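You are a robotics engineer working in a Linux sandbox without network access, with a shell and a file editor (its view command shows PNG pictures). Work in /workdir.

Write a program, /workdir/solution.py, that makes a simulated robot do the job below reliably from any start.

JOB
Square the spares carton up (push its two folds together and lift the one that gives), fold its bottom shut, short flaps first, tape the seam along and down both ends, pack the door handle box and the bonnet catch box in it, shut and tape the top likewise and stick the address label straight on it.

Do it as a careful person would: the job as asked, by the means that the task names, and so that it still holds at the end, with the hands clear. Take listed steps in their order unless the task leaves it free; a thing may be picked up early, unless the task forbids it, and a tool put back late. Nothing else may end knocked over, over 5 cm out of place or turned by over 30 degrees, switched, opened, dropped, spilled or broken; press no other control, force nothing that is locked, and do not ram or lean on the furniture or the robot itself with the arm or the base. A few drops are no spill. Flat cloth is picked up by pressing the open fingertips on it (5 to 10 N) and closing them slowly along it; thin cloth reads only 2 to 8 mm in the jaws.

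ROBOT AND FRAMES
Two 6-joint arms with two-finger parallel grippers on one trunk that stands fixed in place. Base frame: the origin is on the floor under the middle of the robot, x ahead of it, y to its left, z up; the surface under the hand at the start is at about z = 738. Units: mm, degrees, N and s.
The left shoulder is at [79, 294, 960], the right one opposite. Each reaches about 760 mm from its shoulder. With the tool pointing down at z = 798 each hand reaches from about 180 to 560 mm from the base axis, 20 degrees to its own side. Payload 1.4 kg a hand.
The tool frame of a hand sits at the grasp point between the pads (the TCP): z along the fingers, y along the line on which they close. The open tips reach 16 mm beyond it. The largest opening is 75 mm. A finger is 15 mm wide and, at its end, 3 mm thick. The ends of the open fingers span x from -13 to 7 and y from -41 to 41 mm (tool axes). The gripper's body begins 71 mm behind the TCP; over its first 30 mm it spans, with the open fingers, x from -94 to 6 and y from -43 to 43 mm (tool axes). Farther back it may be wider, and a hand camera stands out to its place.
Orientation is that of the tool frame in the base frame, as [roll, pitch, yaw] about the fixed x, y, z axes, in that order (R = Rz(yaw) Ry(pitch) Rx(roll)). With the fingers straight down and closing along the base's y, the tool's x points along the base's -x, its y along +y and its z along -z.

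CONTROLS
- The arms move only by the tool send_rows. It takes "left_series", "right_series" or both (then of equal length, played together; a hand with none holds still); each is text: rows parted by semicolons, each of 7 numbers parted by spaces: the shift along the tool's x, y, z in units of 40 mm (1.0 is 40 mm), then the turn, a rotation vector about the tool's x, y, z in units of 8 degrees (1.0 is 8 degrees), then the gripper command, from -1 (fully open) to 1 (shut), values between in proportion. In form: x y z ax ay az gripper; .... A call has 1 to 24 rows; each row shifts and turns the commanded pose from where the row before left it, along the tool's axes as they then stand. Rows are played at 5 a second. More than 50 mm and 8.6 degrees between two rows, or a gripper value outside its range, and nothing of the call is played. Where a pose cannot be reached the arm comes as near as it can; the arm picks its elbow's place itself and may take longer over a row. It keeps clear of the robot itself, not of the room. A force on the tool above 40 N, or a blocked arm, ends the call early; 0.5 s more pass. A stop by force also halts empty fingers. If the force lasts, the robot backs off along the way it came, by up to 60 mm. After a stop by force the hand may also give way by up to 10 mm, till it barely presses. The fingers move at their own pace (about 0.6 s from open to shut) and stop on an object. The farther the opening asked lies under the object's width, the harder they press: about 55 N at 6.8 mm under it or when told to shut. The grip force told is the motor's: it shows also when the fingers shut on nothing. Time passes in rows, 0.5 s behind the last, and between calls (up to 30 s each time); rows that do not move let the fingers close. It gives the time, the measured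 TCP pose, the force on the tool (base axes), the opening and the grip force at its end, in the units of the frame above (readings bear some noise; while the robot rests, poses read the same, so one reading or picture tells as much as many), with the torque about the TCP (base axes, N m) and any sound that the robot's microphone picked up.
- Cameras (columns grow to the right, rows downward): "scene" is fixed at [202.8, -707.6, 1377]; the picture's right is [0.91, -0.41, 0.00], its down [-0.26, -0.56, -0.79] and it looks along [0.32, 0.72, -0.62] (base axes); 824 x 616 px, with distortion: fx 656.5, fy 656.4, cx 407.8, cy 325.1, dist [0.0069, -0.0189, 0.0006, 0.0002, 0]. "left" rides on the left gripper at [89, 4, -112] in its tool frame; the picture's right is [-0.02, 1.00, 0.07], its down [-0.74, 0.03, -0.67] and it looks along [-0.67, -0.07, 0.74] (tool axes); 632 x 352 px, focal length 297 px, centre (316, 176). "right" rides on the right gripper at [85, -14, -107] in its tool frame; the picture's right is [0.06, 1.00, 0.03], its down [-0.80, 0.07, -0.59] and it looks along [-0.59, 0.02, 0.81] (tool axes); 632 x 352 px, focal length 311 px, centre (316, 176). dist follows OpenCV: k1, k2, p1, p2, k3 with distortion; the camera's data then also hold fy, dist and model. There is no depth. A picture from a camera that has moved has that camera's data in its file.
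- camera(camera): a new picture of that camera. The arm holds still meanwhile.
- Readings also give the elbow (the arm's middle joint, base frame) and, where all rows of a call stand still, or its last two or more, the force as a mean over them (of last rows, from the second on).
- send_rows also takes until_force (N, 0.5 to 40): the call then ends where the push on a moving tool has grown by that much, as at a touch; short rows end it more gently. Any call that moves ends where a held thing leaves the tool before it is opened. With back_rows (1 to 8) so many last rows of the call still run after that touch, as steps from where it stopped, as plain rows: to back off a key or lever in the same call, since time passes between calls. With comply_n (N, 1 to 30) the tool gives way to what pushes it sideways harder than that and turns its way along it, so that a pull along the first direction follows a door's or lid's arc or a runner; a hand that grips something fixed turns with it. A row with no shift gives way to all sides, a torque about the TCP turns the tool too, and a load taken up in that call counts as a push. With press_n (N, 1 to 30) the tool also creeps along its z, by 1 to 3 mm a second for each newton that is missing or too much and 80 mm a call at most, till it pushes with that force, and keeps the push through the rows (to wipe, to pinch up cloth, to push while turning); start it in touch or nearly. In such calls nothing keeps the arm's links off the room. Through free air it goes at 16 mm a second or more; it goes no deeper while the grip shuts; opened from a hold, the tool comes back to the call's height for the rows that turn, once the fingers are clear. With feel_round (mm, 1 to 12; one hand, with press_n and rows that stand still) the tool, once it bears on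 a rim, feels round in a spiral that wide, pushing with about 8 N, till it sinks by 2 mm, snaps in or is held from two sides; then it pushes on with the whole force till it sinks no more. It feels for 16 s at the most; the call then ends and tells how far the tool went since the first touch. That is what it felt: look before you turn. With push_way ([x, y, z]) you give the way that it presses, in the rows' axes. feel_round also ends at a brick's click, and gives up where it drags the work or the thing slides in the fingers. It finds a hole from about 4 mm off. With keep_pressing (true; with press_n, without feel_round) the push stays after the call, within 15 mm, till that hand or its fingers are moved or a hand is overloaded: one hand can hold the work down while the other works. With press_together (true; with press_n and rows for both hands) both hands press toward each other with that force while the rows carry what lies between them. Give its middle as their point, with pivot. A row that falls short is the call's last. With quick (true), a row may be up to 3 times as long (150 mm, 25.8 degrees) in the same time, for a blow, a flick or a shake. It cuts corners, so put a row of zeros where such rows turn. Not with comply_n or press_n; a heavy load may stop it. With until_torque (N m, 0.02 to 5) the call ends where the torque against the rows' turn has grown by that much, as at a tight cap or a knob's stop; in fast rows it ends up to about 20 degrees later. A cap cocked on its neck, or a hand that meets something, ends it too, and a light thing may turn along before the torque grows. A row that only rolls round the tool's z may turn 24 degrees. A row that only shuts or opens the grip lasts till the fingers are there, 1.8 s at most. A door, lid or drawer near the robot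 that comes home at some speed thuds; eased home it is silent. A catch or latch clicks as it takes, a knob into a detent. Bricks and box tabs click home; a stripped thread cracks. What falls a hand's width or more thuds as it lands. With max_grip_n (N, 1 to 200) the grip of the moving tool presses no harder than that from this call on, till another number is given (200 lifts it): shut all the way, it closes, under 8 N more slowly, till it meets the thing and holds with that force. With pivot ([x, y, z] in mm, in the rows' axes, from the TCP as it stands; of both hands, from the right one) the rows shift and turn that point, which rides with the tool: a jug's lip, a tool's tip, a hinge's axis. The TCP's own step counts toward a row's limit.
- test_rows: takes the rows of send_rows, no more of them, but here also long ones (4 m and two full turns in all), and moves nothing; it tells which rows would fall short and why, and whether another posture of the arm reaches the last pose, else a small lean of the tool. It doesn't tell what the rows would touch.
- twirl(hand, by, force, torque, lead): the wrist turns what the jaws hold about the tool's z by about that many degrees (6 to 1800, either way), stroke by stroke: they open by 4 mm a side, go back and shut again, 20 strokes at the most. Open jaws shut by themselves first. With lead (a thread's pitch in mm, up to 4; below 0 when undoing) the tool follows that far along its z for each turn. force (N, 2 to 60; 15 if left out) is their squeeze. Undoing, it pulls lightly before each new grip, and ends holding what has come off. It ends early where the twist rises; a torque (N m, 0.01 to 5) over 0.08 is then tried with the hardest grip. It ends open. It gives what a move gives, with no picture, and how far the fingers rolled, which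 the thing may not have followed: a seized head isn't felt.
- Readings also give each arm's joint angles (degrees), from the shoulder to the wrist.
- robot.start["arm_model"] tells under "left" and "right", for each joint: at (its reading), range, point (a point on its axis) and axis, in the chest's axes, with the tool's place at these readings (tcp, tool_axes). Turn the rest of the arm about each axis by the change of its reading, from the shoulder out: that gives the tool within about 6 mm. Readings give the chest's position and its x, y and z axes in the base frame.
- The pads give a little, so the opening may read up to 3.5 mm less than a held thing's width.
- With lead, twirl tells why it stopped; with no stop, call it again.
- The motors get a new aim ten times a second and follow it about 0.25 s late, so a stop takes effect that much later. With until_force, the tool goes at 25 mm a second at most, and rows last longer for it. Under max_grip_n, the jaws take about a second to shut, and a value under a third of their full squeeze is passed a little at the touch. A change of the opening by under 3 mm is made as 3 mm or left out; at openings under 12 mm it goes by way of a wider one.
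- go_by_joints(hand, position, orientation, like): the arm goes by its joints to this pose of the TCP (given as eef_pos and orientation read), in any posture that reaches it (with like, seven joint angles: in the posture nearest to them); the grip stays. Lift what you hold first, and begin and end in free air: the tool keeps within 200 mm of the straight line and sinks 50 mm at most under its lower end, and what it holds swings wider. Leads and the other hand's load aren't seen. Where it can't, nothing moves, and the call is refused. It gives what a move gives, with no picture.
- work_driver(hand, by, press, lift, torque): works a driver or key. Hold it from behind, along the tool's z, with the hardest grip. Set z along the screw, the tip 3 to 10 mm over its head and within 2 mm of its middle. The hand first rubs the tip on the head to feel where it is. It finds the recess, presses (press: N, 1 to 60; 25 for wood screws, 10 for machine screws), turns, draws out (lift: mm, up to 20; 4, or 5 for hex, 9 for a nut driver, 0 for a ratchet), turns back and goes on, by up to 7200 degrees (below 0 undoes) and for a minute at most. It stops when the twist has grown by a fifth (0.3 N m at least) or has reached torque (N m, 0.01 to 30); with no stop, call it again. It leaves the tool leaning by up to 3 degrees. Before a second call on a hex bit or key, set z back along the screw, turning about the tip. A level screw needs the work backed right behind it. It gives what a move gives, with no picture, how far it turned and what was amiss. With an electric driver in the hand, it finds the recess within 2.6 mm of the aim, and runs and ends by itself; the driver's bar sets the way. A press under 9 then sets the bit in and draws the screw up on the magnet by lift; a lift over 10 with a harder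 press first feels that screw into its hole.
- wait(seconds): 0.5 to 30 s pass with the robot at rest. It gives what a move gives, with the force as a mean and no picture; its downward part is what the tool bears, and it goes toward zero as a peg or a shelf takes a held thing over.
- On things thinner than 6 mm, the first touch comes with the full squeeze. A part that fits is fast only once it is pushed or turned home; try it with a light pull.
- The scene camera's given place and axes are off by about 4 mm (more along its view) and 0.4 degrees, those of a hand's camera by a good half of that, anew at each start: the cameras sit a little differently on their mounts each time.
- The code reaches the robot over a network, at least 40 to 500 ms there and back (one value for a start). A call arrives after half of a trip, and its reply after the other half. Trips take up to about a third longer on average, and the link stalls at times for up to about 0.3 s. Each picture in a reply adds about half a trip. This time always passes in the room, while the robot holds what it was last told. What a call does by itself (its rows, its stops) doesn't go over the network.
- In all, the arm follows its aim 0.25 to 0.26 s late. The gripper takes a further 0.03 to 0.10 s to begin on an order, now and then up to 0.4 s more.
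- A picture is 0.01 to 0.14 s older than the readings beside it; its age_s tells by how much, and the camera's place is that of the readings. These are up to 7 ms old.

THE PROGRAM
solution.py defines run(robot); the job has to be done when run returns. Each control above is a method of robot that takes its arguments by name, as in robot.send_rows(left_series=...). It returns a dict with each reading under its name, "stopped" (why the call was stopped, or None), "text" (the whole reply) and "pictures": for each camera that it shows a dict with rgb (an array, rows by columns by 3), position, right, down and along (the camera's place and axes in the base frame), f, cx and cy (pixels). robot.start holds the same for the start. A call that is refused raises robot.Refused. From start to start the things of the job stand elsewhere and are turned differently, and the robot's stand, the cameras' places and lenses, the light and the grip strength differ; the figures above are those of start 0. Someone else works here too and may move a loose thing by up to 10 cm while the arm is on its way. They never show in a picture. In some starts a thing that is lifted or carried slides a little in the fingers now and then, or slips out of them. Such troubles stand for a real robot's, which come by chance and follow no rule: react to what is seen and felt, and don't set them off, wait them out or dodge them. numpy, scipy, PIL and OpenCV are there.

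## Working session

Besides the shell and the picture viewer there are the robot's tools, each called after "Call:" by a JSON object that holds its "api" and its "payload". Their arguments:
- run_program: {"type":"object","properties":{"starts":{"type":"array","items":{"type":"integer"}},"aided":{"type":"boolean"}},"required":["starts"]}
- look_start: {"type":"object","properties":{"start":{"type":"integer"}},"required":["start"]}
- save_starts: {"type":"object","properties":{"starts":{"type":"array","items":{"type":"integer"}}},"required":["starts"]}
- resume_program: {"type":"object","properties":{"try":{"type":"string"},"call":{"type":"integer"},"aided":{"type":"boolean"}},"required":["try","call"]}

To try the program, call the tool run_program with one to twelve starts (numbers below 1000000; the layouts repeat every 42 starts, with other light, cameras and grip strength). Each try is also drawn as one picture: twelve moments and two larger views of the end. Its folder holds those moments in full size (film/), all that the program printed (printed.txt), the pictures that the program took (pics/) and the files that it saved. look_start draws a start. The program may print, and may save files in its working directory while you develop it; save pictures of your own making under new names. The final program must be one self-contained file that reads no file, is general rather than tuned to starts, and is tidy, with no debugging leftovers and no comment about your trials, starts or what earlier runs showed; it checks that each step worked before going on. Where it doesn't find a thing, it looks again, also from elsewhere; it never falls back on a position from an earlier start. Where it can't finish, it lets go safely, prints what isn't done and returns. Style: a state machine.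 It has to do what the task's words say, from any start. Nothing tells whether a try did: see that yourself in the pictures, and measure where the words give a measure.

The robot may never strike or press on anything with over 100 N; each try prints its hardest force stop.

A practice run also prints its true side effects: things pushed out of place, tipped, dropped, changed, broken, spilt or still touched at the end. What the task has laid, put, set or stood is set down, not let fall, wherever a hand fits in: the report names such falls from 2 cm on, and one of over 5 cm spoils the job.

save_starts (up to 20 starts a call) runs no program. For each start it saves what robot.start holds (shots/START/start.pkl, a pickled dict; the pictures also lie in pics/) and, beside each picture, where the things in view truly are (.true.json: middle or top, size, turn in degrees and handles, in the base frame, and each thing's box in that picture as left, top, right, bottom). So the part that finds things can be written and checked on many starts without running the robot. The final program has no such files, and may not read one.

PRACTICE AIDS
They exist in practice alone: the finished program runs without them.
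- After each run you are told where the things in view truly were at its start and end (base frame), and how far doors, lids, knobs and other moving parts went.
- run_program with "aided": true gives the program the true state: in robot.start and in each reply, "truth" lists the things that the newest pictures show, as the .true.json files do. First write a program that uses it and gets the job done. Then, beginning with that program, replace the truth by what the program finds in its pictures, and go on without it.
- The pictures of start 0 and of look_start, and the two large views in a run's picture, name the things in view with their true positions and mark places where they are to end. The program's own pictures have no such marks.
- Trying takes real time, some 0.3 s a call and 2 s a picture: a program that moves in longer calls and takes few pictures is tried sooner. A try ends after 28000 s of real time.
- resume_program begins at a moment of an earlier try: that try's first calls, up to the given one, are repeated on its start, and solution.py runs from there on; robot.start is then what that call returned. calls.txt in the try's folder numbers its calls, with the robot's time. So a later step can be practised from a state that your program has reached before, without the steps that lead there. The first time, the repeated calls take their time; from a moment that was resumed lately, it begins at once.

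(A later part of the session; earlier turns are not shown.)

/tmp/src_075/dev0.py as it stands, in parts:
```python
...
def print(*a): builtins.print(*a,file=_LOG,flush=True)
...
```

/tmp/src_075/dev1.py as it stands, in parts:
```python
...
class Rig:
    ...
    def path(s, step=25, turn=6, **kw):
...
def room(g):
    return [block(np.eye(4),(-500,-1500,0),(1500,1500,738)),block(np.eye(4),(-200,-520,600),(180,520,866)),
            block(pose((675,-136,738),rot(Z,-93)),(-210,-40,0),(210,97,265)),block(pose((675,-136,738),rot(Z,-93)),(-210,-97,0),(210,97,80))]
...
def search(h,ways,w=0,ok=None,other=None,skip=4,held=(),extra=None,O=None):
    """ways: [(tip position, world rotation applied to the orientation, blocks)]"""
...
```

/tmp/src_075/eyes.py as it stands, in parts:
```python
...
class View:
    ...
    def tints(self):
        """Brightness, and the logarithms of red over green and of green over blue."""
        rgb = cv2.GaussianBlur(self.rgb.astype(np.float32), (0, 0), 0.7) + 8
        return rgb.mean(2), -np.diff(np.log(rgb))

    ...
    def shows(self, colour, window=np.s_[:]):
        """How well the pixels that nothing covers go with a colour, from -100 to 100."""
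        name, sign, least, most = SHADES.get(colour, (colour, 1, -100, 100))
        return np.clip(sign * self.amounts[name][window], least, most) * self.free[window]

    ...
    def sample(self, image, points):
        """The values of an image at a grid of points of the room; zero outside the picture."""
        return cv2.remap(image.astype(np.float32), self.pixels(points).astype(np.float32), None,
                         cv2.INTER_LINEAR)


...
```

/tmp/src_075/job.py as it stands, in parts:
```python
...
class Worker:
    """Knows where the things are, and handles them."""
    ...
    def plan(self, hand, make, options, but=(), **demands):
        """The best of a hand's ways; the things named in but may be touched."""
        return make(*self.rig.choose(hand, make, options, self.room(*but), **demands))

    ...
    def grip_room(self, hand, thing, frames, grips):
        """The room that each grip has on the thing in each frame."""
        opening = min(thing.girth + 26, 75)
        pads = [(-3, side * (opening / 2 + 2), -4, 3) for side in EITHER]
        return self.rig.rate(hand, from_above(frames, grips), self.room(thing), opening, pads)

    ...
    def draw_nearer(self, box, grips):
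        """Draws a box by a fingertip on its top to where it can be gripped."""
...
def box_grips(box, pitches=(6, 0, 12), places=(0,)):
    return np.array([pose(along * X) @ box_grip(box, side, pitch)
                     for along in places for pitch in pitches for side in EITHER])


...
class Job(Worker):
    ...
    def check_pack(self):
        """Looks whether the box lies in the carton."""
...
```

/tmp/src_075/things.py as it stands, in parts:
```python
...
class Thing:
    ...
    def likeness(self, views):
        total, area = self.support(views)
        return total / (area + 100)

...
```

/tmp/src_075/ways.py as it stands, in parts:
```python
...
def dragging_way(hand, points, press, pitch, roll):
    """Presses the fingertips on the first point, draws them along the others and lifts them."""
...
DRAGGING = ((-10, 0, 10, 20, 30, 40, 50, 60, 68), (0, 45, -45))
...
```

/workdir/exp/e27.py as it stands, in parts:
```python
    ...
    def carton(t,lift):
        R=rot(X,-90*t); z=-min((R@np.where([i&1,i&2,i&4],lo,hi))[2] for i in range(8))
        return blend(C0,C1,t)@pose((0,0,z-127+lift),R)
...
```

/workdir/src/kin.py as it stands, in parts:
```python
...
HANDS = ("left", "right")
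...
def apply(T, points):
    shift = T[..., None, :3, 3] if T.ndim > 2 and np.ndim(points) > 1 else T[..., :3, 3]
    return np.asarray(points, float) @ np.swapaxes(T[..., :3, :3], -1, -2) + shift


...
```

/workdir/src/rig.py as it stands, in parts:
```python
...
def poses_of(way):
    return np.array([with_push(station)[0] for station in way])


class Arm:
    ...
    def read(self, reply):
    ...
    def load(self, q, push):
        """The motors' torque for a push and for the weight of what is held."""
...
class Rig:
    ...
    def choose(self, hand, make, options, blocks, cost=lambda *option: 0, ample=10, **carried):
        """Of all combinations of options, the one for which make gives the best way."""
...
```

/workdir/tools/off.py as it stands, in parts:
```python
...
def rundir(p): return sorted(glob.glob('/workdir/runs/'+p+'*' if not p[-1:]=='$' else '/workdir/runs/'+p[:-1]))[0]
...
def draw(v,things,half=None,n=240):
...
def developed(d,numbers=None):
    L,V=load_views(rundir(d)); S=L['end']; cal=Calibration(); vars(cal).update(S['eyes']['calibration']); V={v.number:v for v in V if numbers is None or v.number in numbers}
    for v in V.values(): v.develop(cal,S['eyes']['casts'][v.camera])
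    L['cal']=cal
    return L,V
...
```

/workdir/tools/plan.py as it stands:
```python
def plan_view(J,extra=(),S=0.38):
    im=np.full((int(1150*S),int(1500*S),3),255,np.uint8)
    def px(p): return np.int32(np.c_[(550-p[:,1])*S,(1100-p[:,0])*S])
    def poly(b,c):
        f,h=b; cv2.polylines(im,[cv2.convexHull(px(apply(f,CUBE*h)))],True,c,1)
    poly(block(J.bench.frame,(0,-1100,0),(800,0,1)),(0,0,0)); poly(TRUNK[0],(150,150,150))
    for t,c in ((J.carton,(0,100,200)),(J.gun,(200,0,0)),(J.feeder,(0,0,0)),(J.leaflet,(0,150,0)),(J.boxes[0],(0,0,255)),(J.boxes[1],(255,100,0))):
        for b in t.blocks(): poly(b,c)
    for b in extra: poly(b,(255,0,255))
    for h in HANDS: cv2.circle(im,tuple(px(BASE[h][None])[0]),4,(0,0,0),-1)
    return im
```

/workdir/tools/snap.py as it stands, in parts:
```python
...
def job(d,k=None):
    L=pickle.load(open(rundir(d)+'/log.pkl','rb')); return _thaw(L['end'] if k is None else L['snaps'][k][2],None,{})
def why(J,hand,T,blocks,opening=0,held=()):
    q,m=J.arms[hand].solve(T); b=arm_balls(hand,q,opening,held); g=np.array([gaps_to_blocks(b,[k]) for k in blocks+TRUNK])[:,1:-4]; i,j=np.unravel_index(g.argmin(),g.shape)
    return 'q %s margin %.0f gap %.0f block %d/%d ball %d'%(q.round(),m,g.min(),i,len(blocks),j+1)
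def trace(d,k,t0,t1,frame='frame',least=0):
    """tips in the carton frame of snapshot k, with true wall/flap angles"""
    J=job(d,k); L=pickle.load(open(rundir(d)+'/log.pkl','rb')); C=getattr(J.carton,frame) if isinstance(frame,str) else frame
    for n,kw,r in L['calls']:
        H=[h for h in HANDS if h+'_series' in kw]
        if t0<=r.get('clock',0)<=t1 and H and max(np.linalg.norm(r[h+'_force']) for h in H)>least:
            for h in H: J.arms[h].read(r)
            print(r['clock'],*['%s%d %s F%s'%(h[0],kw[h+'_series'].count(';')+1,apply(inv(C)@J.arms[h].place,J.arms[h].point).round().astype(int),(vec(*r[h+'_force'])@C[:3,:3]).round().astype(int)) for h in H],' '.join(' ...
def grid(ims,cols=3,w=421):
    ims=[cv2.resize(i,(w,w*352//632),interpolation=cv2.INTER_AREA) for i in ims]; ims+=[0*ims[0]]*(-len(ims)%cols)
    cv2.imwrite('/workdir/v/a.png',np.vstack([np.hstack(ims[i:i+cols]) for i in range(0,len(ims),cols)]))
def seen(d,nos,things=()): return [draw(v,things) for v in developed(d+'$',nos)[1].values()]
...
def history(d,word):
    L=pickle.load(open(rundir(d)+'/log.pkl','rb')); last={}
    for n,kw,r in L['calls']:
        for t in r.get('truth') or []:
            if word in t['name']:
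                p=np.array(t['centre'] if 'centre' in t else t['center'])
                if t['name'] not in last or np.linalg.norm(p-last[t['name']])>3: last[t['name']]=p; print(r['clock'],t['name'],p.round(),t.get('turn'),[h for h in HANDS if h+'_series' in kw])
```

```bash
cd /workdir && N=12 python3 s.py 075 | grep -v "peak MB" | cut -c1-200; grep -h "peak MB" runs/075*/out.txt | tr '\n' ' '
```

```text
== 075_start11 25:recover t1743 snaps 884
  tape #87 [16. 16. 15. 11. 10.] top min 41 nan 0 [24. 24. 25. 25. 25.]
  [18:arrange t1163] see carton #106 (350 -70 -75) err [-1 -1 3] -1.0 skew 92/92 rblf 3/0 3/1 0/-1 3/1 0.33 NOT FOUND
  [18:arrange t1163] see carton #109 (350 -70 -75) err [-1 -1 3] -1.0 skew 92/92 rblf 3/0 3/1 0/-1 3/1 0.34 NOT FOUND
  [18:arrange t1163] see carton #112 (350 -70 -75) err [-1 -1 3] -1.0 skew 92/92 rblf 3/0 3/1 0/-1 3/1 0.39 NOT FOUND
  [20:check_pack t1300] see carton #120 (350 -68 -75) err [1 1 3] -0.5 skew 93/92 rblf 0/0 0/1 0/-2 0/1 0.17 NOT FOUND
  [20:check_pack t1300] see carton #123 (350 -68 -75) err [1 1 3] -0.5 skew 93/92 rblf 0/0 0/1 0/-2 0/1 0.11 NOT FOUND
  [20:check_pack t1300] see carton #126 (350 -68 -75) err [1 1 3] -0.5 skew 93/92 rblf 0/0 0/1 0/-2 0/1 0.38 NOT FOUND
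  [20:check_pack t1300] see carton #129 (350 -68 -75) err [1 1 3] -0.5 skew 93/92 rblf 0/0 0/1 0/-2 0/1 0.24 NOT FOUND
  [20:check_pack t1300] check_pack: the carton was not found
  [21:recover t1374] see carton #132 (350 -68 -75) err [1 1 3] -0.5 skew 93/92 rblf 0/0 0/1 0/-2 0/1 0.34 NOT FOUND
  [21:recover t1374] see carton #135 (350 -68 -75) err [1 1 3] -0.5 skew 93/92 rblf 0/0 0/1 0/-2 0/1 0.30 NOT FOUND
  [21:recover t1374] see carton #138 (350 -68 -75) err [1 1 3] -0.5 skew 93/92 rblf 0/0 0/1 0/-2 0/1 0.17 NOT FOUND
== 075_start14 30:clear t1813 snaps 826 1555 1608
  [10:tape t730] sight #83 slid 10 swung 0.7 support 1032
  tape #87 [18. 17. 17. 20. 25.] top min 25 nan 0 [20. 14. 18. 18. 21.]
  [23:tape t1510] sight #130 slid 10 swung 0.4 support 766
  tape #134 [20. 22. 22. 24. 29.] top min 18 nan 0 [26. 38. 33. 36. 38.]
  label #139 at [-4. 34.] yaw -2.2 like 0.91
  The carton is packed, taped and labelled.
== 075_start16 11:recover t808 snaps
  [2:lay_out t254] lay_out: stopped in row 24 (left hand): the force on the tool passed its limit at 56 N (the readings are from after the stop); the commanded pose is n
  [4:lay_out t350] lay_out: the bonnet catch box could not be moved
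  [6:lay_out t504] lay_out: the bonnet catch box could not be moved
  [8:lay_out t643] lay_out: the bonnet catch box could not be moved
  [10:lay_out t780] lay_out: stopped in row 24 (left hand): the force on the tool passed its limit at 40 N (the readings are from after the stop); the commanded pose is n
  Not done: square the carton; fold the bottom; tape the bottom; pack the door handle box; pack the bonnet catch box; fold the top; tape the top; stick 
== 075_start17 31:clear t2164 snaps 971 1932
  tape #92 [21. 24. 25. 26. 26.] top min 67 nan 0 [25. 24. 22. 21. 20.]
  [24:tape t1826] sight #141 slid 11 swung 1.6 support 994
  tape #146 [22. 24. 28. 31. 35.] top min 71 nan 0 [61. 21. 20. 19. 19.]
  label #151 at [ 1. 33.] yaw -1.0 like 0.90
  The carton is packed, taped and labelled.
== 075_start18 33:clear t1952 snaps 864 1655 1706
  [10:tape t771] sight #87 slid 10 swung 2.2 support 1032
  tape #92 [23. 23. 22. 24. 25.] top min 49 nan 0 [41. 35. 32. 34. 32.]
  [13:check_turn t992] see carton #98 (462 -38 -59) err [0 0 0] -0.4 skew 92/88 rblf 0/90 0/90 0/90 0/90 0.98
  [26:tape t1612] sight #142 slid -16 swung 1.0 support 814
  [27:check_tape t1742] see carton #145 (414 -99 -44) err [-2 0 2] -0.3 skew 93/92 rblf 39/90 87/90 93/90 90/90 0.91
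  tape #147 [30. 29. 29. 31. 31.] top min 53 nan 0 [34. 34. 32. 30. 29.]
  label #155 at [ 1. 37.] yaw -1.0 like 0.89
  The carton is packed, taped and labelled.
== 075_start19 31:clear t1740 snaps 815 1505 1552 1555
  [11:tape t725] sight #90 slid 15 swung 1.6 support 840
  tape #94 [18. 16. 16. 21. 21.] top min 32 nan 0 [ 9. 15. 14. 15. 23.]
  [13:turn t875] see carton #97 (400 -88 -57) err [-1 -3 1] -0.9 skew 88/88 rblf 111/90 105/90 105/90 69/90 0.93
  [24:tape t1462] sight #137 slid 12 swung 4.0 support 939
  tape #141 [14. 18. 23. 29. 32.] top min 29 nan 0 [27. 26. 24. 27. 21.]
  label #146 at [-5. 33.] yaw -1.1 like 0.90
  The carton is packed, taped and labelled.
== 075_start20 28:clear t1732 snaps 774 1495
  tape #83 [28. 28. 28. 28. 28.] top min 44 nan 0 [35. 33. 32. 29. 28.]
  [12:check_turn t900] see carton #89 (484 -35 -60) err [-1 -2 0] -0.9 skew 91/88 rblf 0/90 0/90 0/90 0/90 0.96
  [21:tape t1398] sight #122 slid 10 swung 0.1 support 636
  [22:check_tape t1532] see carton #125 (412 -101 -46) err [-3 -2 3] -0.8 skew 93/92 rblf 42/90 84/90 96/90 87/90 0.91
  tape #127 [17. 19. 17. 22. 24.] top min 30 nan 0 [60. 32. 29. 30. 28.]
  label #135 at [ 1. 34.] yaw 0.5 like 0.93
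  The carton is packed, taped and labelled.
== 075_start7 29:clear t1838 snaps 807 1584 1637
  [7:take_gun t606] see tape g #72 (672 -525 6) err [11 4 1] 1.5 0.85
  [7:take_gun t606] see tape g #73 (672 -525 7) err [10 4 1] 1.7 0.79
  [8:take_gun t684] see tape g #74 (500 -537 30) err [10 9 1] 1.6 0.76
  [8:take_gun t684] see tape g #75 (500 -539 30) err [10 7 1] 1.3 0.70
  [8:take_gun t684] see tape g #75 (500 -538 30) err [10 7 1] 1.2 0.71
  [9:tape t712] sight #78 slid 11 swung 0.7 support 268
  tape #82 [14. 16. 19. 22. 26.] top min 45 nan 0 [22. 14. 14. 15. 13.]
  [17:pack t1116] ! 1156.2 the right forearm leant on something, up to 4 N
  [17:pack t1116] ! 1161.3 the right forearm leant on something, up to 4 N
  [21:take_gun t1466] see tape g #125 (493 -540 31) err [10 7 1] 1.7 0.70
  [21:take_gun t1466] see tape g #125 (493 -539 31) err [10 7 1] 1.7 0.72
  tape #132 [12. 16. 18. 26. 28.] top min 27 nan 0 [20. 14. 12. 12. 12.]
== 075_start8 37:clear t2147 snaps 821 1034 1825 1879
  [8:tape t742] sight #78 slid 10 swung 3.7 support 262
  [8:tape t742] tape: the right hand has strayed from its way
  tape #86 [1. 1. 3. 8. 4.] top min 1 nan 0 [24. 22. 20. 18. 17.]
  [10:check_tape t854] check_tape: the tape does not cover the seam
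  tape #99 [12. 14. 14. 17. 16.] top min 27 nan 0 [23. 19. 17. 17. 17.]
  [16:check_turn t1128] see carton #102 (479 -45 -52) err [ 0 -1 0] -0.4 skew 93/87 rblf 0/90 0/90 0/90 0/90 0.92
  [22:pack t1338] ! 1377.7 the right forearm leant on something, up to 5 N
  [22:pack t1338] ! 1378.7 the right forearm leant on something, up to 5 N
  [22:pack t1338] ! 1383.9 the right forearm leant on something, up to 5 N
  tape #149 [17. 19. 25. 25. 30.] top min 23 nan 0 [21. 21. 19. 22. 18.]
  [30:peel t1952] peel: stopped in row 15 (left hand): the force on the tool passed its limit at 40 N (the readings are from after the stop); the commanded pose is now 
  label #159 at [-9. 39.] yaw -1.4 like 0.80
== 075_start9 19:recover t1114 snaps
  [9:tape t877] tape: stopped in row 20 (right hand): the held thing left the tool; the commanded pose is now the measured one
  [12:take_gun t944] take_gun: no hand can carry the tape gun to a free place
  [14:take_gun t978] take_gun: the tape gun is no longer where it was
  [16:take_gun t1027] take_gun: the tape gun is no longer where it was
  [18:take_gun t1089] take_gun: the tape gun is no longer where it was
  Not done: tape the bottom; pack the door handle box; pack the bonnet catch box; fold the top; tape the top; stick the label on straight; put the tape 
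peak MB 377 peak MB 368 peak MB 374 peak MB 392 peak MB 380 peak MB 374 peak MB 382 peak MB 379 peak MB 383 peak MB 363 
```

```bash
cd /workdir; sed -n '/^7 take_gun/,$p' runs/075_start9/out.txt | cut -c1-200 | head -50; cat > /tmp/t.py <<'EOF'
exec(open('/workdir/tools/snap.py').read())
L=pickle.load(open(rundir('075_start9$')+'/log.pkl','rb'))
for n,kw,r in L['calls']:
    if 868<r.get('clock',0)<930:
        g=[t for t in r.get('truth') or [] if 'gun' in t['name']]
        print(r['clock'],n,[h[0]+str(kw[h+'_series'].count(';')+1) for h in HANDS if h+'_series' in kw],r['right_width'],r['right_grasp_force'],np.round(r['right_eef_pos']),np.round(r['right_orientation']),r.get('heard'),[(np.round(t['centre']),t['yaw'],t['tilt']) for t in g])
EOF
python3 /tmp/t.py | cut -c1-200
```

```text
7 take_gun t759 cpu81
  see carton #76 (412 -100 -44) err [-2  0  0] -1.2 skew 88/88 rblf 84/89 51/53 87/90 54/53 0.87
  see tape g #77 (584 -458 -0) err [5 0 0] 1.1  0.86
  see tape g #78 (583 -458 -0) err [5 1 0] 0.8  0.76
  see tape g #78 (584 -458 -0) err [5 0 0] 0.7  0.81
8 take_gun t843 cpu88
  see tape g #79 (496 -480 36) err [0 6 0] 1.1  0.82
  see tape g #80 (496 -482 35) err [1 5 0] 0.7  0.55
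  see tape g #80 (496 -481 36) err [1 5 0] 1.0  0.69
9 tape t877 cpu90
  see carton #82 (411 -100 -44) err [-3  0  0] -0.8 skew 88/88 rblf 84/89 51/53 87/90 51/53 0.87
tape: stopped in row 20 (right hand): the held thing left the tool; the commanded pose is now the measured one
10 recover t900 cpu93
  see carton #85 (414 -100 -43) err [0 0 0] -0.4 skew 87/88 rblf 84/89 51/53 90/90 51/53 0.88
  see carton #85 (443 -72 -47) err [ 28  28 -62] -3.8 skew 54/88 rblf 0/89 0/53 0/90 0/53 0.68
11 check_tape t931 cpu97
  see carton #88 (413 -101 -43) err [-1 -1  0] -0.3 skew 87/88 rblf 87/89 51/53 90/90 51/53 0.88
12 take_gun t944 cpu101
  see tape g #89 (552 -521 101) err [ 23 -42  65] -17.9 tilt 90 0.52
take_gun: no hand can carry the tape gun to a free place
13 recover t952 cpu103
  see carton #92 (413 -100 -43) err [-1  0  0] -0.4 skew 88/88 rblf 84/89 51/53 90/90 54/53 0.87
  see carton #92 (434 -89 -43) err [ 20  11 -78] -0.2 skew 37/88 rblf 0/89 0/53 0/90 0/53 0.65
14 take_gun t978 cpu108
  see tape g #93 (502 -477 115) err [-27   3  64] -3.5 tilt 90 0.49
  see tape g #94 (533 -473 103) err [ 4  6 64] -16.2 tilt 90 0.81
take_gun: the tape gun is no longer where it was
15 recover t998 cpu110
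  see carton #97 (412 -100 -44) err [-2  0  0] -1.0 skew 88/88 rblf 84/89 51/53 87/90 54/53 0.85
  see carton #97 (452 -153 -45) err [  38  -53 -121] -1.7 skew 2/88 rblf 0/89 0/53 0/90 0/53 0.72
16 take_gun t1027 cpu117
  see tape g #98 (533 -473 103) err [ 4  6 64] -16.2 tilt 90 -0.26 NOT FOUND
  see tape g #100 (533 -473 103) err [ 4  6 64] -16.2 tilt 90 -0.16 NOT FOUND
  see tape g #102 (543 -645 -103) err [  14 -166   64] -41.7 tilt 90 0.67
  see tape g #103 (469 -489 133) err [-60 -10  64] 14.1 tilt 90 0.91
take_gun: the tape gun is no longer where it was
17 recover t1059 cpu121
  see carton #106 (412 -100 -44) err [-2  0  0] -0.9 skew 88/88 rblf 87/89 51/53 90/90 54/53 0.86
  see carton #106 (420 -103 -75) err [  5  -3 -62] -31.8 skew 55/88 rblf 0/89 0/53 0/90 0/53 0.54
18 take_gun t1089 cpu130
  see tape g #107 (573 -436 66) err [44 44 64] -52.6 tilt 90 0.26
  see tape g #108 (544 -420 88) err [13 59 64] -30.6 tilt 90 0.76
take_gun: the tape gun is no longer where it was
19 recover t1114 cpu132
Not done: tape the bottom; pack the door handle box; pack the bonnet catch box; fold the top; tape the top; stick the label on straight; put the tape gun back
peak MB 363
868.5 send_rows ['r7'] 47.9 0.0 [ 454. -533.  765.] [180. -24.  37.] None [(array([ 485., -491.,  771.]), 34.0, 0)]
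869.7 send_rows ['r1'] 47.9 0.1 [ 454. -533.  763.] [180. -24.  37.] None [(array([ 485., -491.,  771.]), 34.0, 0)]
871.5 send_rows ['r1'] 21.8 52.6 [ 454. -533.  763.] [-180.  -24.   37.] None [(array([ 485., -491.,  771.]), 35.0, 0)]
872.7 send_rows ['r1'] 21.8 53.0 [ 454. -533.  763.] [-180.  -24.   37.] None [(array([ 485., -491.,  771.]), 35.0, 0)]
875.5 send_rows ['r9'] 21.8 52.8 [ 454. -530.  822.] [-180.  -25.   37.] None [(array([ 484., -489.,  829.]), 35.0, 0)]
876.9 wait [] 21.8 53.0 [ 454. -530.  822.] [-180.  -25.   37.] None [(array([ 485., -489.,  829.]), 35.0, 0)]
880.5 send_rows ['l13'] 21.8 53.0 [ 454. -530.  822.] [-180.  -25.   37.] None [(array([ 485., -489.,  829.]), 35.0, 0)]
881.9 wait [] 21.8 53.4 [ 454. -530.  822.] [-180.  -25.   37.] None [(array([ 485., -489.,  829.]), 35.0, 0)]
883.9 wait [] 21.8 53.0 [ 454. -530.  822.] [-180.  -25.   37.] None [(array([ 485., -489.,  829.]), 35.0, 0)]
888.1 send_rows ['l1'] 21.8 52.8 [ 454. -530.  822.] [-180.  -25.   37.] None [(array([ 485., -489.,  829.]), 35.0, 0)]
891.7 send_rows ['l13'] 21.8 52.7 [ 454. -530.  822.] [-180.  -25.   37.] None [(array([ 485., -489.,  829.]), 35.0, 0)]
893.4 send_rows ['r4'] 21.8 52.5 [ 453. -530.  863.] [-180.  -25.   37.] None [(array([ 484., -489.,  869.]), 35.0, 0)]
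898.4 send_rows ['r24'] 0.0 41.0 [ 501. -414. 1037.] [143.  30. 139.] None [(array([ 519., -484.,  792.]), 118.0, 90)]
899.9 wait [] 0.0 41.2 [ 501. -414. 1037.] [144.  30. 139.] None [(array([ 519., -485.,  792.]), 118.0, 90)]
901.1 send_rows ['r1'] 0.0 41.3 [ 501. -413. 1036.] [144.  30. 139.] None [(array([ 519., -485.,  792.]), 118.0, 90)]
902.3 send_rows ['l1'] 0.0 40.8 [ 500. -415. 1036.] [144.  30. 139.] None [(array([ 519., -485.,  792.]), 118.0, 90)]
904.6 send_rows ['l7'] 0.0 41.0 [ 500. -415. 1036.] [144.  30. 139.] None [(array([ 519., -485.,  792.]), 118.0, 90)]
905.7 go_by_joints [] 0.0 40.8 [ 500. -415. 1036.] [144.  30. 139.] None [(array([ 519., -485.,  792.]), 118.0, 90)]
908.1 send_rows ['r7'] 0.0 40.8 [ 452. -427. 1080.] [144.  30. 139.] None [(array([ 519., -485.,  792.]), 118.0, 90)]
909.3 go_by_joints [] 0.0 40.6 [ 452. -427. 1080.] [144.  30. 139.] None [(array([ 519., -485.,  792.]), 118.0, 90)]
913.2 send_rows ['l15'] 0.0 40.6 [ 452. -427. 1080.] [144.  30. 139.] None [(array([ 519., -485.,  792.]), 118.0, 90)]
914.5 send_rows ['l1'] 0.0 40.7 [ 452. -427. 1080.] [144.  30. 139.] None [(array([ 519., -485.,  792.]), 118.0, 90)]
915.9 wait [] 0.0 40.6 [ 452. -427. 1080.] [144.  30. 139.] None [(array([ 519., -485.,  792.]), 118.0, 90)]
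919.3 send_rows ['r9'] 0.0 40.8 [ 331. -148. 1070.] [155. -33. 130.] None []
920.8 send_rows ['r1'] 75.0 0.0 [ 331. -148. 1070.] [155. -32. 130.] None []
922.3 wait [] 75.0 0.1 [ 331. -148. 1070.] [155. -32. 130.] None []
924.3 wait [] 75.0 0.1 [ 331. -148. 1070.] [155. -32. 130.] None []
```

```bash
cd /workdir && cat > /tmp/t.py <<'EOF'
exec(open('/workdir/tools/snap.py').read())
J=job('075_start9$')
grid(seen('075_start9',[80,89,93,94,102,108]))
EOF
python3 /tmp/t.py
```

```text
(no output)
```

View /workdir/v/a.png

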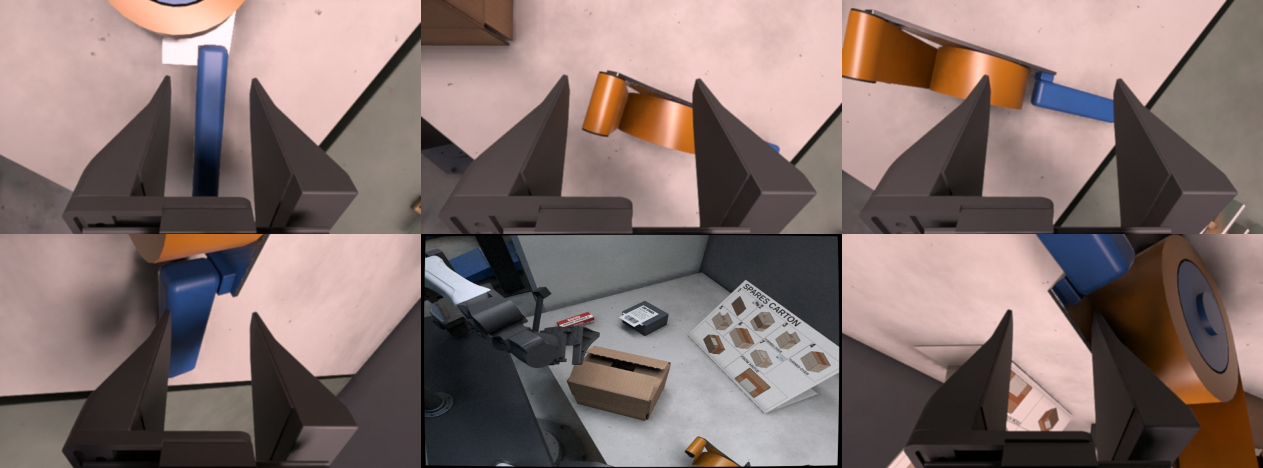

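```bash
cd /workdir && grep -H "left the tool\|shifted in the jaws\|not in the jaws" runs/0[4-7]*/out.txt | cut -c1-150; echo; grep -c "^[0-9]* tape " runs/0[5-7]*/out.txt | awk -F: '{s+=$2} END {print s, "tape states"}'; sed -n '/^2 lay_out/,/^6 lay_out/p' runs/075_start16/out.txt | cut -c1-150; grep "bench\|gauge" runs/075_start16/out.txt
```

```text
runs/050_start13/out.txt:TROUBLE come_home stopped in row 7 (left hand): the held thing left the tool; the commanded pose is now the measured one
runs/050_start13/out.txt:<run_path>.Trouble: stopped in row 7 (left hand): the held thing left the tool; the commanded pose is now the measured one
runs/052_start13/out.txt:TROUBLE tape stopped in row 4 (right hand): the held thing left the tool; the commanded pose is now the measured one
runs/055_start13/out.txt:TROUBLE tape stopped in row 6 (right hand): the held thing left the tool; the commanded pose is now the measured one
runs/062_start12/out.txt:lay_out: stopped in row 8 (left hand): the held thing left the tool; the commanded pose is now the measured one
runs/069_start12/out.txt:fold_short: stopped in row 8 (right hand): the held thing left the tool; the commanded pose is now the measured one
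runs/069_start15/out.txt:fold_short: stopped in row 1 (left hand): the held thing left the tool; the commanded pose is now the measured one
runs/069_start24/out.txt:fold_short: stopped in row 1 (left hand): the held thing left the tool; the commanded pose is now the measured one
runs/069_start33/out.txt:fold_short: stopped in row 14 (left hand): the held thing left the tool; the commanded pose is now the measured one
runs/073_start10/out.txt:arrange: the door handle box is not in the jaws as it should be
runs/073_start21/out.txt:fold_short: stopped in row 2 (right hand): the held thing left the tool; the commanded pose is now the measured one
runs/075_start9/out.txt:tape: stopped in row 20 (right hand): the held thing left the tool; the commanded pose is now the measured one

65 tape states
2 lay_out t254 cpu30
  see tape g #48 (435 -410 -9) err [4 1 0] 1.0  0.73
  see tape g #49 (435 -410 -9) err [4 1 0] 1.0  0.59
  see tape g #49 (435 -410 -9) err [4 1 0] 1.1  0.64
  see bonnet #50 (610 -94 -92) err [-3 -3  0] -1.2  0.31
lay_out: stopped in row 24 (left hand): the force on the tool passed its limit at 56 N (the readings are from after the stop); the commanded pose is n
3 recover t328 cpu47
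  see carton #53 (419 -85 -116) err [-3  3  0] -0.4 skew 2/2 rblf 0/-0 0/0 0/0 0/0 0.97
  see carton #53 (419 -85 -116) err [-3  3  0] -0.4 skew 2/2 rblf 0/-0 0/0 0/0 0/0 0.97
4 lay_out t350 cpu49
  see bonnet #54 (610 -92 -92) err [-4 -2  0] -0.9  0.31
  see bonnet #55 (620 -86 -86) err [-3 -1  0] -0.7  0.29
  see bonnet #56 (620 -84 -85) err [-4  0  0] 0.6  0.29
  see bonnet #57 (620 -85 -85) err [-3  1  0] 0.5  0.29
lay_out: the bonnet catch box could not be moved
5 recover t482 cpu61
  see carton #60 (418 -86 -116) err [-2  2  0] -0.8 skew 2/2 rblf 0/0 0/-0 0/-0 0/0 0.98
  see carton #60 (418 -86 -116) err [-2  2  0] -0.8 skew 2/2 rblf 0/0 0/-0 0/-0 0/0 0.98
6 lay_out t504 cpu63
  gauge [  1.8   6.3 -12.1] [-0.4  0.1  1.3] worst [3.9 2.8 0.4]
  bench [274.3 381.5 726.4] -5 cart (420 -88 -116) tape (435 -410 -8) addr (655 89 -96) leaf (860 -164 -86) door (452 212 168) bonn (611 -91 -92)
```

```bash
cd /workdir && cat > /tmp/t.py <<'EOF'
import pickle,glob,numpy as np
for d,h in (('052_start13','right'),('055_start13','right'),('062_start12','left')):
    L=pickle.load(open('runs/'+d+'/log.pkl','rb')); C=[c for c in L['calls'] if 'clock' in c[2]]
    i=[k for k,c in enumerate(C) if 'left the tool' in (c[2].get('stopped') or '')][0]; print(d)
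    for n,kw,r in C[i-2:i+2]:
        g=[t for t in r.get('truth') or [] if ('gun' if h=='right' else 'box') in t['name']]
        print(' ',r['clock'],n,[x[0]+str(kw[x+'_series'].count(';')+1) for x in ('left','right') if x+'_series' in kw],r[h+'_width'],np.round(r[h+'_eef_pos']),np.round(r[h+'_orientation']),np.round(r[h+'_force']),r.get('heard'),[(np.round(t['centre']).tolist(),t['yaw'],t['tilt']) for t in g])
EOF
python3 /tmp/t.py | cut -c1-220
```

```text
052_start13
  716.4 send_rows ['l15'] 21.8 [ 449. -599.  859.] [-177.  -37.   25.] [-0. -0. -4.] None [([483.0, -551.0, 856.0], 29.0, 6)]
  720.0 send_rows ['l15'] 21.8 [ 449. -599.  859.] [-177.  -37.   25.] [-0.  0. -4.] None [([483.0, -551.0, 856.0], 29.0, 6)]
  722.1 send_rows ['r24'] 0.0 [ 488. -557.  936.] [161. -36.  56.] [ 1. -0.  0.] thud [([527.0, -533.0, 767.0], 57.0, 0)]
  724.9 send_rows ['l8'] 0.0 [ 488. -557.  936.] [161. -36.  56.] [ 0. -1.  1.] None [([527.0, -533.0, 767.0], 57.0, 0)]
055_start13
  702.1 send_rows ['r1'] 21.8 [ 448. -605.  773.] [-178.  -36.   26.] [-0.  1.  4.] None [([484.0, -555.0, 771.0], 29.0, 6)]
  703.5 send_rows ['r4'] 21.8 [ 447. -600.  790.] [-177.  -37.   25.] [-1. -1. -5.] None [([483.0, -551.0, 787.0], 29.0, 6)]
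  705.6 send_rows ['r6'] 0.0 [ 456. -599.  879.] [-178.  -40.   26.] [ 0.  1. -1.] None [([533.0, -540.0, 769.0], 60.0, 1)]
  706.6 send_rows ['l1'] 0.0 [ 455. -599.  878.] [-178.  -40.   26.] [-0.  0. -1.] None [([537.0, -541.0, 767.0], 62.0, 0)]
062_start12
  212.2 send_rows ['l1'] 54.6 [456.  -3. 772.] [180.  17. 108.] [ 1. -0.  0.] None [([697.0, 36.0, 762.0], -107.0, 0), ([458.0, 1.0, 763.0], 106.0, 0)]
  212.9 send_rows ['l1'] 54.6 [456.  -3. 772.] [180.  17. 108.] [-1.  1. -1.] None [([697.0, 36.0, 762.0], -107.0, 0), ([458.0, 1.0, 763.0], 106.0, 0)]
  216.9 send_rows ['l8'] 28.3 [456.  -4. 836.] [179.  18. 108.] [-0.  0. -0.] None [([697.0, 36.0, 762.0], -107.0, 0), ([456.0, 1.0, 763.0], 110.0, 0)]
  217.9 wait [] 10.1 [456.  -4. 837.] [179.  18. 108.] [1. 1. 0.] None [([697.0, 36.0, 762.0], -107.0, 0), ([456.0, 1.0, 763.0], 110.0, 0)]
```

```bash
cd /workdir && cat > /tmp/t.py <<'EOF'
exec(open('/workdir/tools/snap.py').read()); exec(open('/workdir/tools/plan.py').read())
J=job('075_start16$',4); box=J.boxes[1]
trace('075_start16$',4,305,460,box.frame)
history('075_start16$','bonnet')
class R:
    Refused=KeyError
def dr(s,thing,tracks,press):
    print('drag',tracks)
    for hand in tracks:
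        o=s.rig.choose(hand,partial(dragging_way,hand,tracks[hand],press),DRAGGING,s.room(thing),cost=lambda pitch,roll: abs(pitch - 10) / 4 + abs(roll) / 9); print(o)
        for T in poses_of(dragging_way(hand,tracks[hand],press,*o)): print(why(s,hand,T,s.room(thing)))
Worker.drag=dr
cv2.imwrite('v/a.png',plan_view(J,S=.5))
print(J.stands, [ (h,J.grip_room(h,box,box.frame,box_grips(box, (0, 8, 15, 22, 30, 45), (0, 18, -18))).max()) for h in HANDS])
J.draw_nearer(box,box_grips(box, (0, 8, 15, 22, 30, 45), (0, 18, -18)))
EOF
python3 /tmp/t.py 2>&1 | grep -v "^ *\[" | cut -c1-200
```

```text
307.0 r19 [ 26 -88 203] F[ 1 -2  0]   
308.2 r1 [ 25 -88 203] F[2 0 0]   
312.9 l1 [-288 -430  341] F[0 0 0]   
316.8 r15 [ 233 -385  343] F[0 0 1]   
320.6 l15 [ 1 10 72] F[ 1 -1  0]   
326.5 l24 [-56 -30  19] F[ 0  2 -1]   
328.9 r1 [ 235 -385  345] F[1 0 0]   
329.9 l1 [-59 -32  15] F[ 0 -1  1]   
332.2 l7 [-75 -57  75] F[1 1 0]   
337.1 l15 [ -61 -241  205] F[1 0 0]   
338.6 l1 [ -62 -241  206] F[0 0 0]   
344.0 r12 [  91 -303  214] F[1 0 0]   
358.5 r9 [ 44 -66 216] F[ 0 -2  0]   
363.0 l1 [ -61 -240  207] F[0 0 0]   
367.1 r15 [ 232 -382  343] F[1 1 0]   
370.4 l12 [-2 12 79] F[2 2 0]   
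376.1 l24 [ 35 -53   8] F[0 3 3]   
377.1 l1 [ 36 -53   7] F[-2  1  2]   
378.6 l3 [ 38 -51   5] F[-3 -1  7]   
380.0 r1 [ 233 -382  342] F[0 1 0]   
381.1 r1 [ 233 -382  342] F[0 0 0]   
382.1 l1 [ 38 -52   4] F[-3 -3  8]   
383.2 r1 [ 233 -382  342] F[0 0 1]   
385.0 l5 [-1 12 73] F[1 2 0]   
390.7 l24 [-64 -35  13] F[0 1 6]   
392.1 l3 [-82 -44  13] F[0 1 6]   
393.3 l2 [-75 -37  12] F[0 0 5]   
394.4 l1 [-67 -35  12] F[-1 -1  5]   
398.4 l16 [-60 -31  71] F[1 0 0]   
402.3 r15 [  -7 -106  221] F[0 0 0]   
403.8 r1 [  -7 -105  222] F[ 0 -1  0]   
407.9 l1 [-60 -31  71] F[0 1 0]   
411.8 r15 [ 233 -384  342] F[-1  0  0]   
413.1 l2 [-13  24  76] F[-2 -2  0]   
418.8 l24 [-55 -42  14] F[1 0 6]   
421.1 l7 [-80 -78  15] F[0 2 6]   
422.3 l2 [-76 -71  14] F[-1  0  6]   
423.4 l1 [-73 -66  14] F[0 0 6]   
427.4 l16 [-69 -61  69] F[0 0 0]   
430.9 r13 [ -14 -132  215] F[ 0 -1  0]   
435.0 l1 [-69 -61  69] F[ 0  0 -1]   
438.4 r13 [ 233 -385  343] F[ 0 -1 -1]   
439.9 l3 [-14  23  77] F[-2 -2  0]   
445.6 l24 [-56 -42  14] F[1 2 5]   
447.8 l7 [-85 -79  14] F[0 1 7]   
449.0 l2 [-79 -70  14] F[-1 -1  6]   
450.1 l1 [-74 -65  14] F[-2  0  6]   
454.1 l16 [-70 -62  69] F[ 1  0 -1]   
457.6 r13 [ -12 -130  223] F[0 0 0]   
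2.5 bonnet catch box [611. -99. 757.] None ['left']
385.0 bonnet catch box [620. -93. 757.] None ['left']
{'short': array([[   0.1,    1. ,    0. ,  378. ],
drag {'left': [array([623. , -93.9, 764.9]), array([ 583. , -113.9,  765.1])]}
(50, 0)
q [-35.  71.  44.  15.   0.   0.] margin 15 gap 53 block 10/23 ball 19
q [-35.  75.  45.  10.   0.   0.] margin 16 gap 18 block 10/23 ball 19
q [-35.  75.  45.  10.   0.   0.] margin 16 gap 18 block 10/23 ball 19
q [-39.  68.  59.   4.   3.  -3.] margin 36 gap 18 block 10/23 ball 19
q [-39.  68.  59.   4.   3.  -3.] margin 36 gap 18 block 10/23 ball 19
q [-39.  64.  58.   8.   3.  -3.] margin 35 gap 52 block 10/23 ball 19
```

View /workdir/v/a.png

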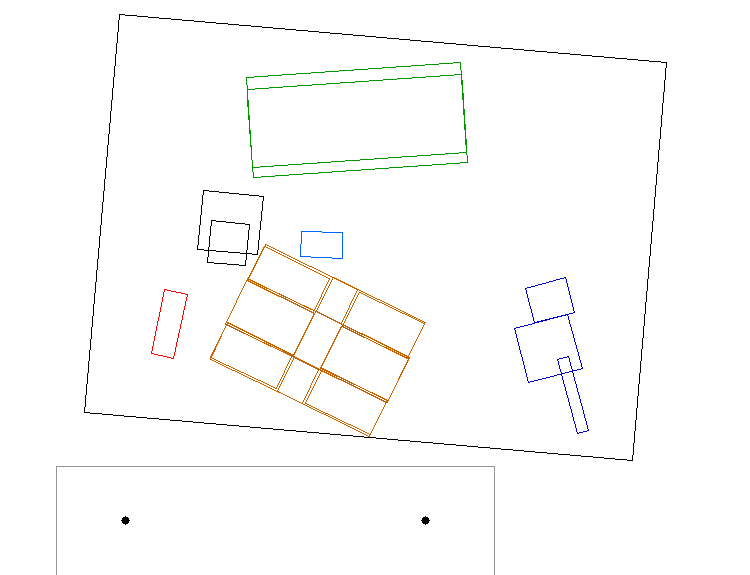

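```bash
cd /workdir && cat > /tmp/t.py <<'EOF'
exec(open('/workdir/tools/snap.py').read())
J=job('075_start11$',20)
L,V=developed('075_start11$',[118,119,120])
vs=list(V.values()); print([round(J.carton.likeness([v]),2) for v in vs], J.eyes.casts)
grid([draw(v,[J.carton]) for v in vs]+[cv2.cvtColor(np.uint8(v.shows('card').astype(int)+128),8) for v in vs])
for v in vs[:2]:
    b,t=v.tints(); 
    for p in ((0,74,60),(0,-74,60),(104,0,60),(0,74,150),(0,-74,150),(104,0,150),(70,0,5)):
        P=apply(J.carton.frame,[[p]]); print(p,v.sample(cv2.blur(b,(7,7)),P).ravel(),(100*(v.sample(cv2.blur(t,(7,7)),P).ravel()-J.eyes.casts[v.camera])).round(),end=' | ')
    print()
EOF
python3 /tmp/t.py
```

```text
[np.float64(-0.08), np.float64(0.24), np.float64(-0.4)] {'left': array([-0. ,  0.2], dtype=float32), 'right': array([0. , 0.2], dtype=float32), 'scene': array([-0. ,  0.1], dtype=float32)}
(0, 74, 60) [45.7] [41.  9.] | (0, -74, 60) [82.6] [17.  6.] | (104, 0, 60) [57.] [32. 11.] | (0, 74, 150) [43.3] [38.  6.] | (0, -74, 150) [68.3] [21.  7.] | (104, 0, 150) [36.7] [ 9. -1.] | (70, 0, 5) [127.9] [ -4. -26.] | 
(0, 74, 60) [39.6] [41. 14.] | (0, -74, 60) [77.1] [16.  9.] | (104, 0, 60) [59.5] [21. 12.] | (0, 74, 150) [37.] [33. 17.] | (0, -74, 150) [66.6] [16.  9.] | (104, 0, 150) [52.7] [25. 13.] | (70, 0, 5) [93.6] [16. 10.] | 
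```

View /workdir/v/a.png

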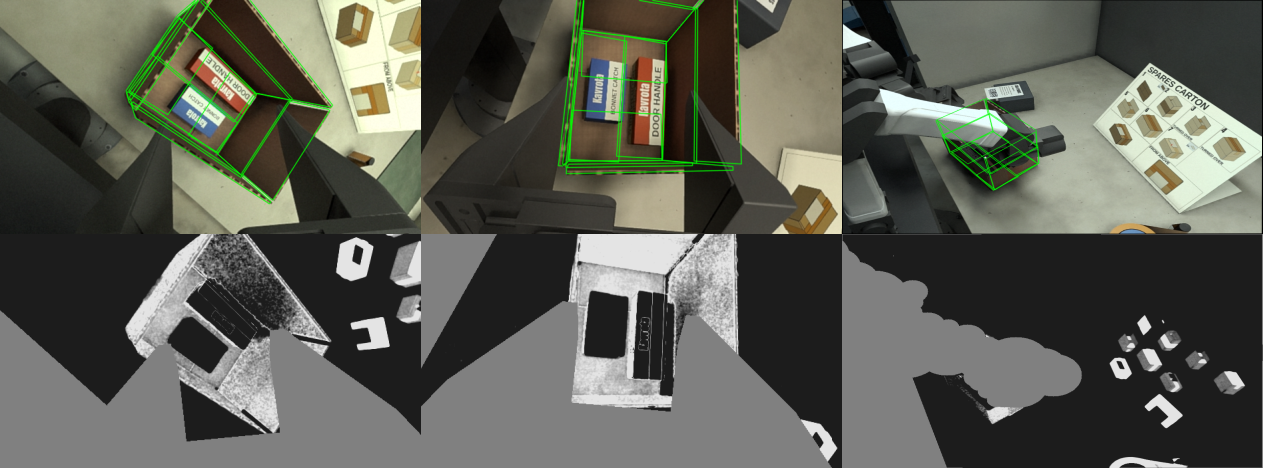

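```bash
cd /workdir && cat > /tmp/t.py <<'EOF'
exec(open('/workdir/tools/snap.py').read())
import re
for d in sorted(glob.glob('runs/07[235]_*'))+sorted(glob.glob('runs/068_*')):
    if not os.path.exists(d+'/log.pkl'): continue
    T=open(d+'/out.txt').read(); m=re.search(r'(\d+) check_pack.*\n(?:  !.*\n)*  see carton #(\d+)',T); n=d[5:]+'$'
    if not m: continue
    k,p=int(m[1]),int(m[2]); J=job(n,k+1); J0=job(n,k-1)
    L,V=developed(n,[p-4,p-3,p-2,p-1]); out=[]
    def stat(v,P):
        b,t=v.tints(); t=t-J.eyes.casts[v.camera]; r=t[...,0]-.8*np.maximum(t[...,1],0); f=v.sample(v.free,P[None])[0]>.99
        return np.c_[v.sample(cv2.blur(b,(3,3)),P[None])[0],v.sample(cv2.blur(r,(3,3)),P[None])[0]][f]
    B=J0.boxes[0]; P=apply(B.frame,np.array([(x,y,1) for x in np.linspace(-.45,.45,30) for y in np.linspace(-.45,.45,10)])*B.size)
    A=np.vstack([stat(V[i],P) for i in (p-4,p-3)]); A=A[A[:,1]>.15]
    B=J.boxes[0]; P=apply(B.frame,np.array([(x,y,1) for x in np.linspace(-.45,.45,30) for y in np.linspace(-.45,.45,10)])*B.size)
    I=np.vstack([stat(V[i],P) for i in (p-2,p-1)]); I=I[I[:,1]>.15]
    P=apply(J.carton.frame,[(x,75,z) for x in range(-90,91,10) for z in range(60,170,10)]); C=np.vstack([stat(V[i],P) for i in (p-2,p-1)])
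    f=lambda A,q:'b%3.0f r%s'%(np.median(A[:,0]),(100*np.percentile(A[:,1],q)).round().astype(int)) if len(A) else '-'
    print(d[5:].ljust(12),'box',f(A,(30,50,80)),' in',f(I,(30,50,80)),' wall',f(C,(20,50,90)))
EOF
python3 /tmp/t.py
```

```text
072_start15  box b 94 r[ 38  81 102]  in b106 r[52 81 95]  wall b 58 r[1 4 8]
072_start22  box b144 r[40 67 91]  in b117 r[55 65 80]  wall b 57 r[ 7 10 18]
073_start24  box b 78 r[ 55  72 111]  in b133 r[39 67 98]  wall b 61 r[ 6 10 16]
073_start33  box b 70 r[52 53 55]  in b103 r[32 43 51]  wall b 55 r[ 4  7 11]
073_start36  box b100 r[29 46 65]  in b116 r[42 50 65]  wall b 60 r[ 5  9 22]
073_start38  box b 88 r[40 65 76]  in b 97 r[34 60 72]  wall b 50 r[12 15 19]
073_start6   box b100 r[57 68 93]  in b110 r[27 66 82]  wall b 56 r[ 0  4 13]
075_start11  box b 94 r[38 41 56]  in b113 r[38 43 56]  wall b 44 r[17 22 30]
075_start14  box b101 r[33 60 84]  in b120 r[40 50 74]  wall b 65 r[-9 -8 -5]
075_start17  box b117 r[71 79 94]  in b134 r[54 59 76]  wall b 63 r[-10  -5   3]
075_start18  box b108 r[41 66 83]  in b120 r[48 68 76]  wall b 53 r[-4  0  5]
075_start19  box b115 r[ 78  89 102]  in b139 r[44 59 76]  wall b 45 r[-8 -5  3]
075_start20  box b 78 r[58 67 71]  in b135 r[55 68 79]  wall b 60 r[-6 -2  3]
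075_start7   box b 68 r[47 69 79]  in b109 r[37 58 76]  wall b 40 r[ 1  5 12]
075_start8   box b 99 r[48 60 81]  in b112 r[50 63 79]  wall b 50 r[ 6  8 13]
068_start3   box b 82 r[42 46 50]  in b116 r[37 45 68]  wall b 52 r[ 4  8 20]
068_start5   box b 71 r[70 75 93]  in b120 r[56 69 79]  wall b 41 r[-5 -1  6]
```

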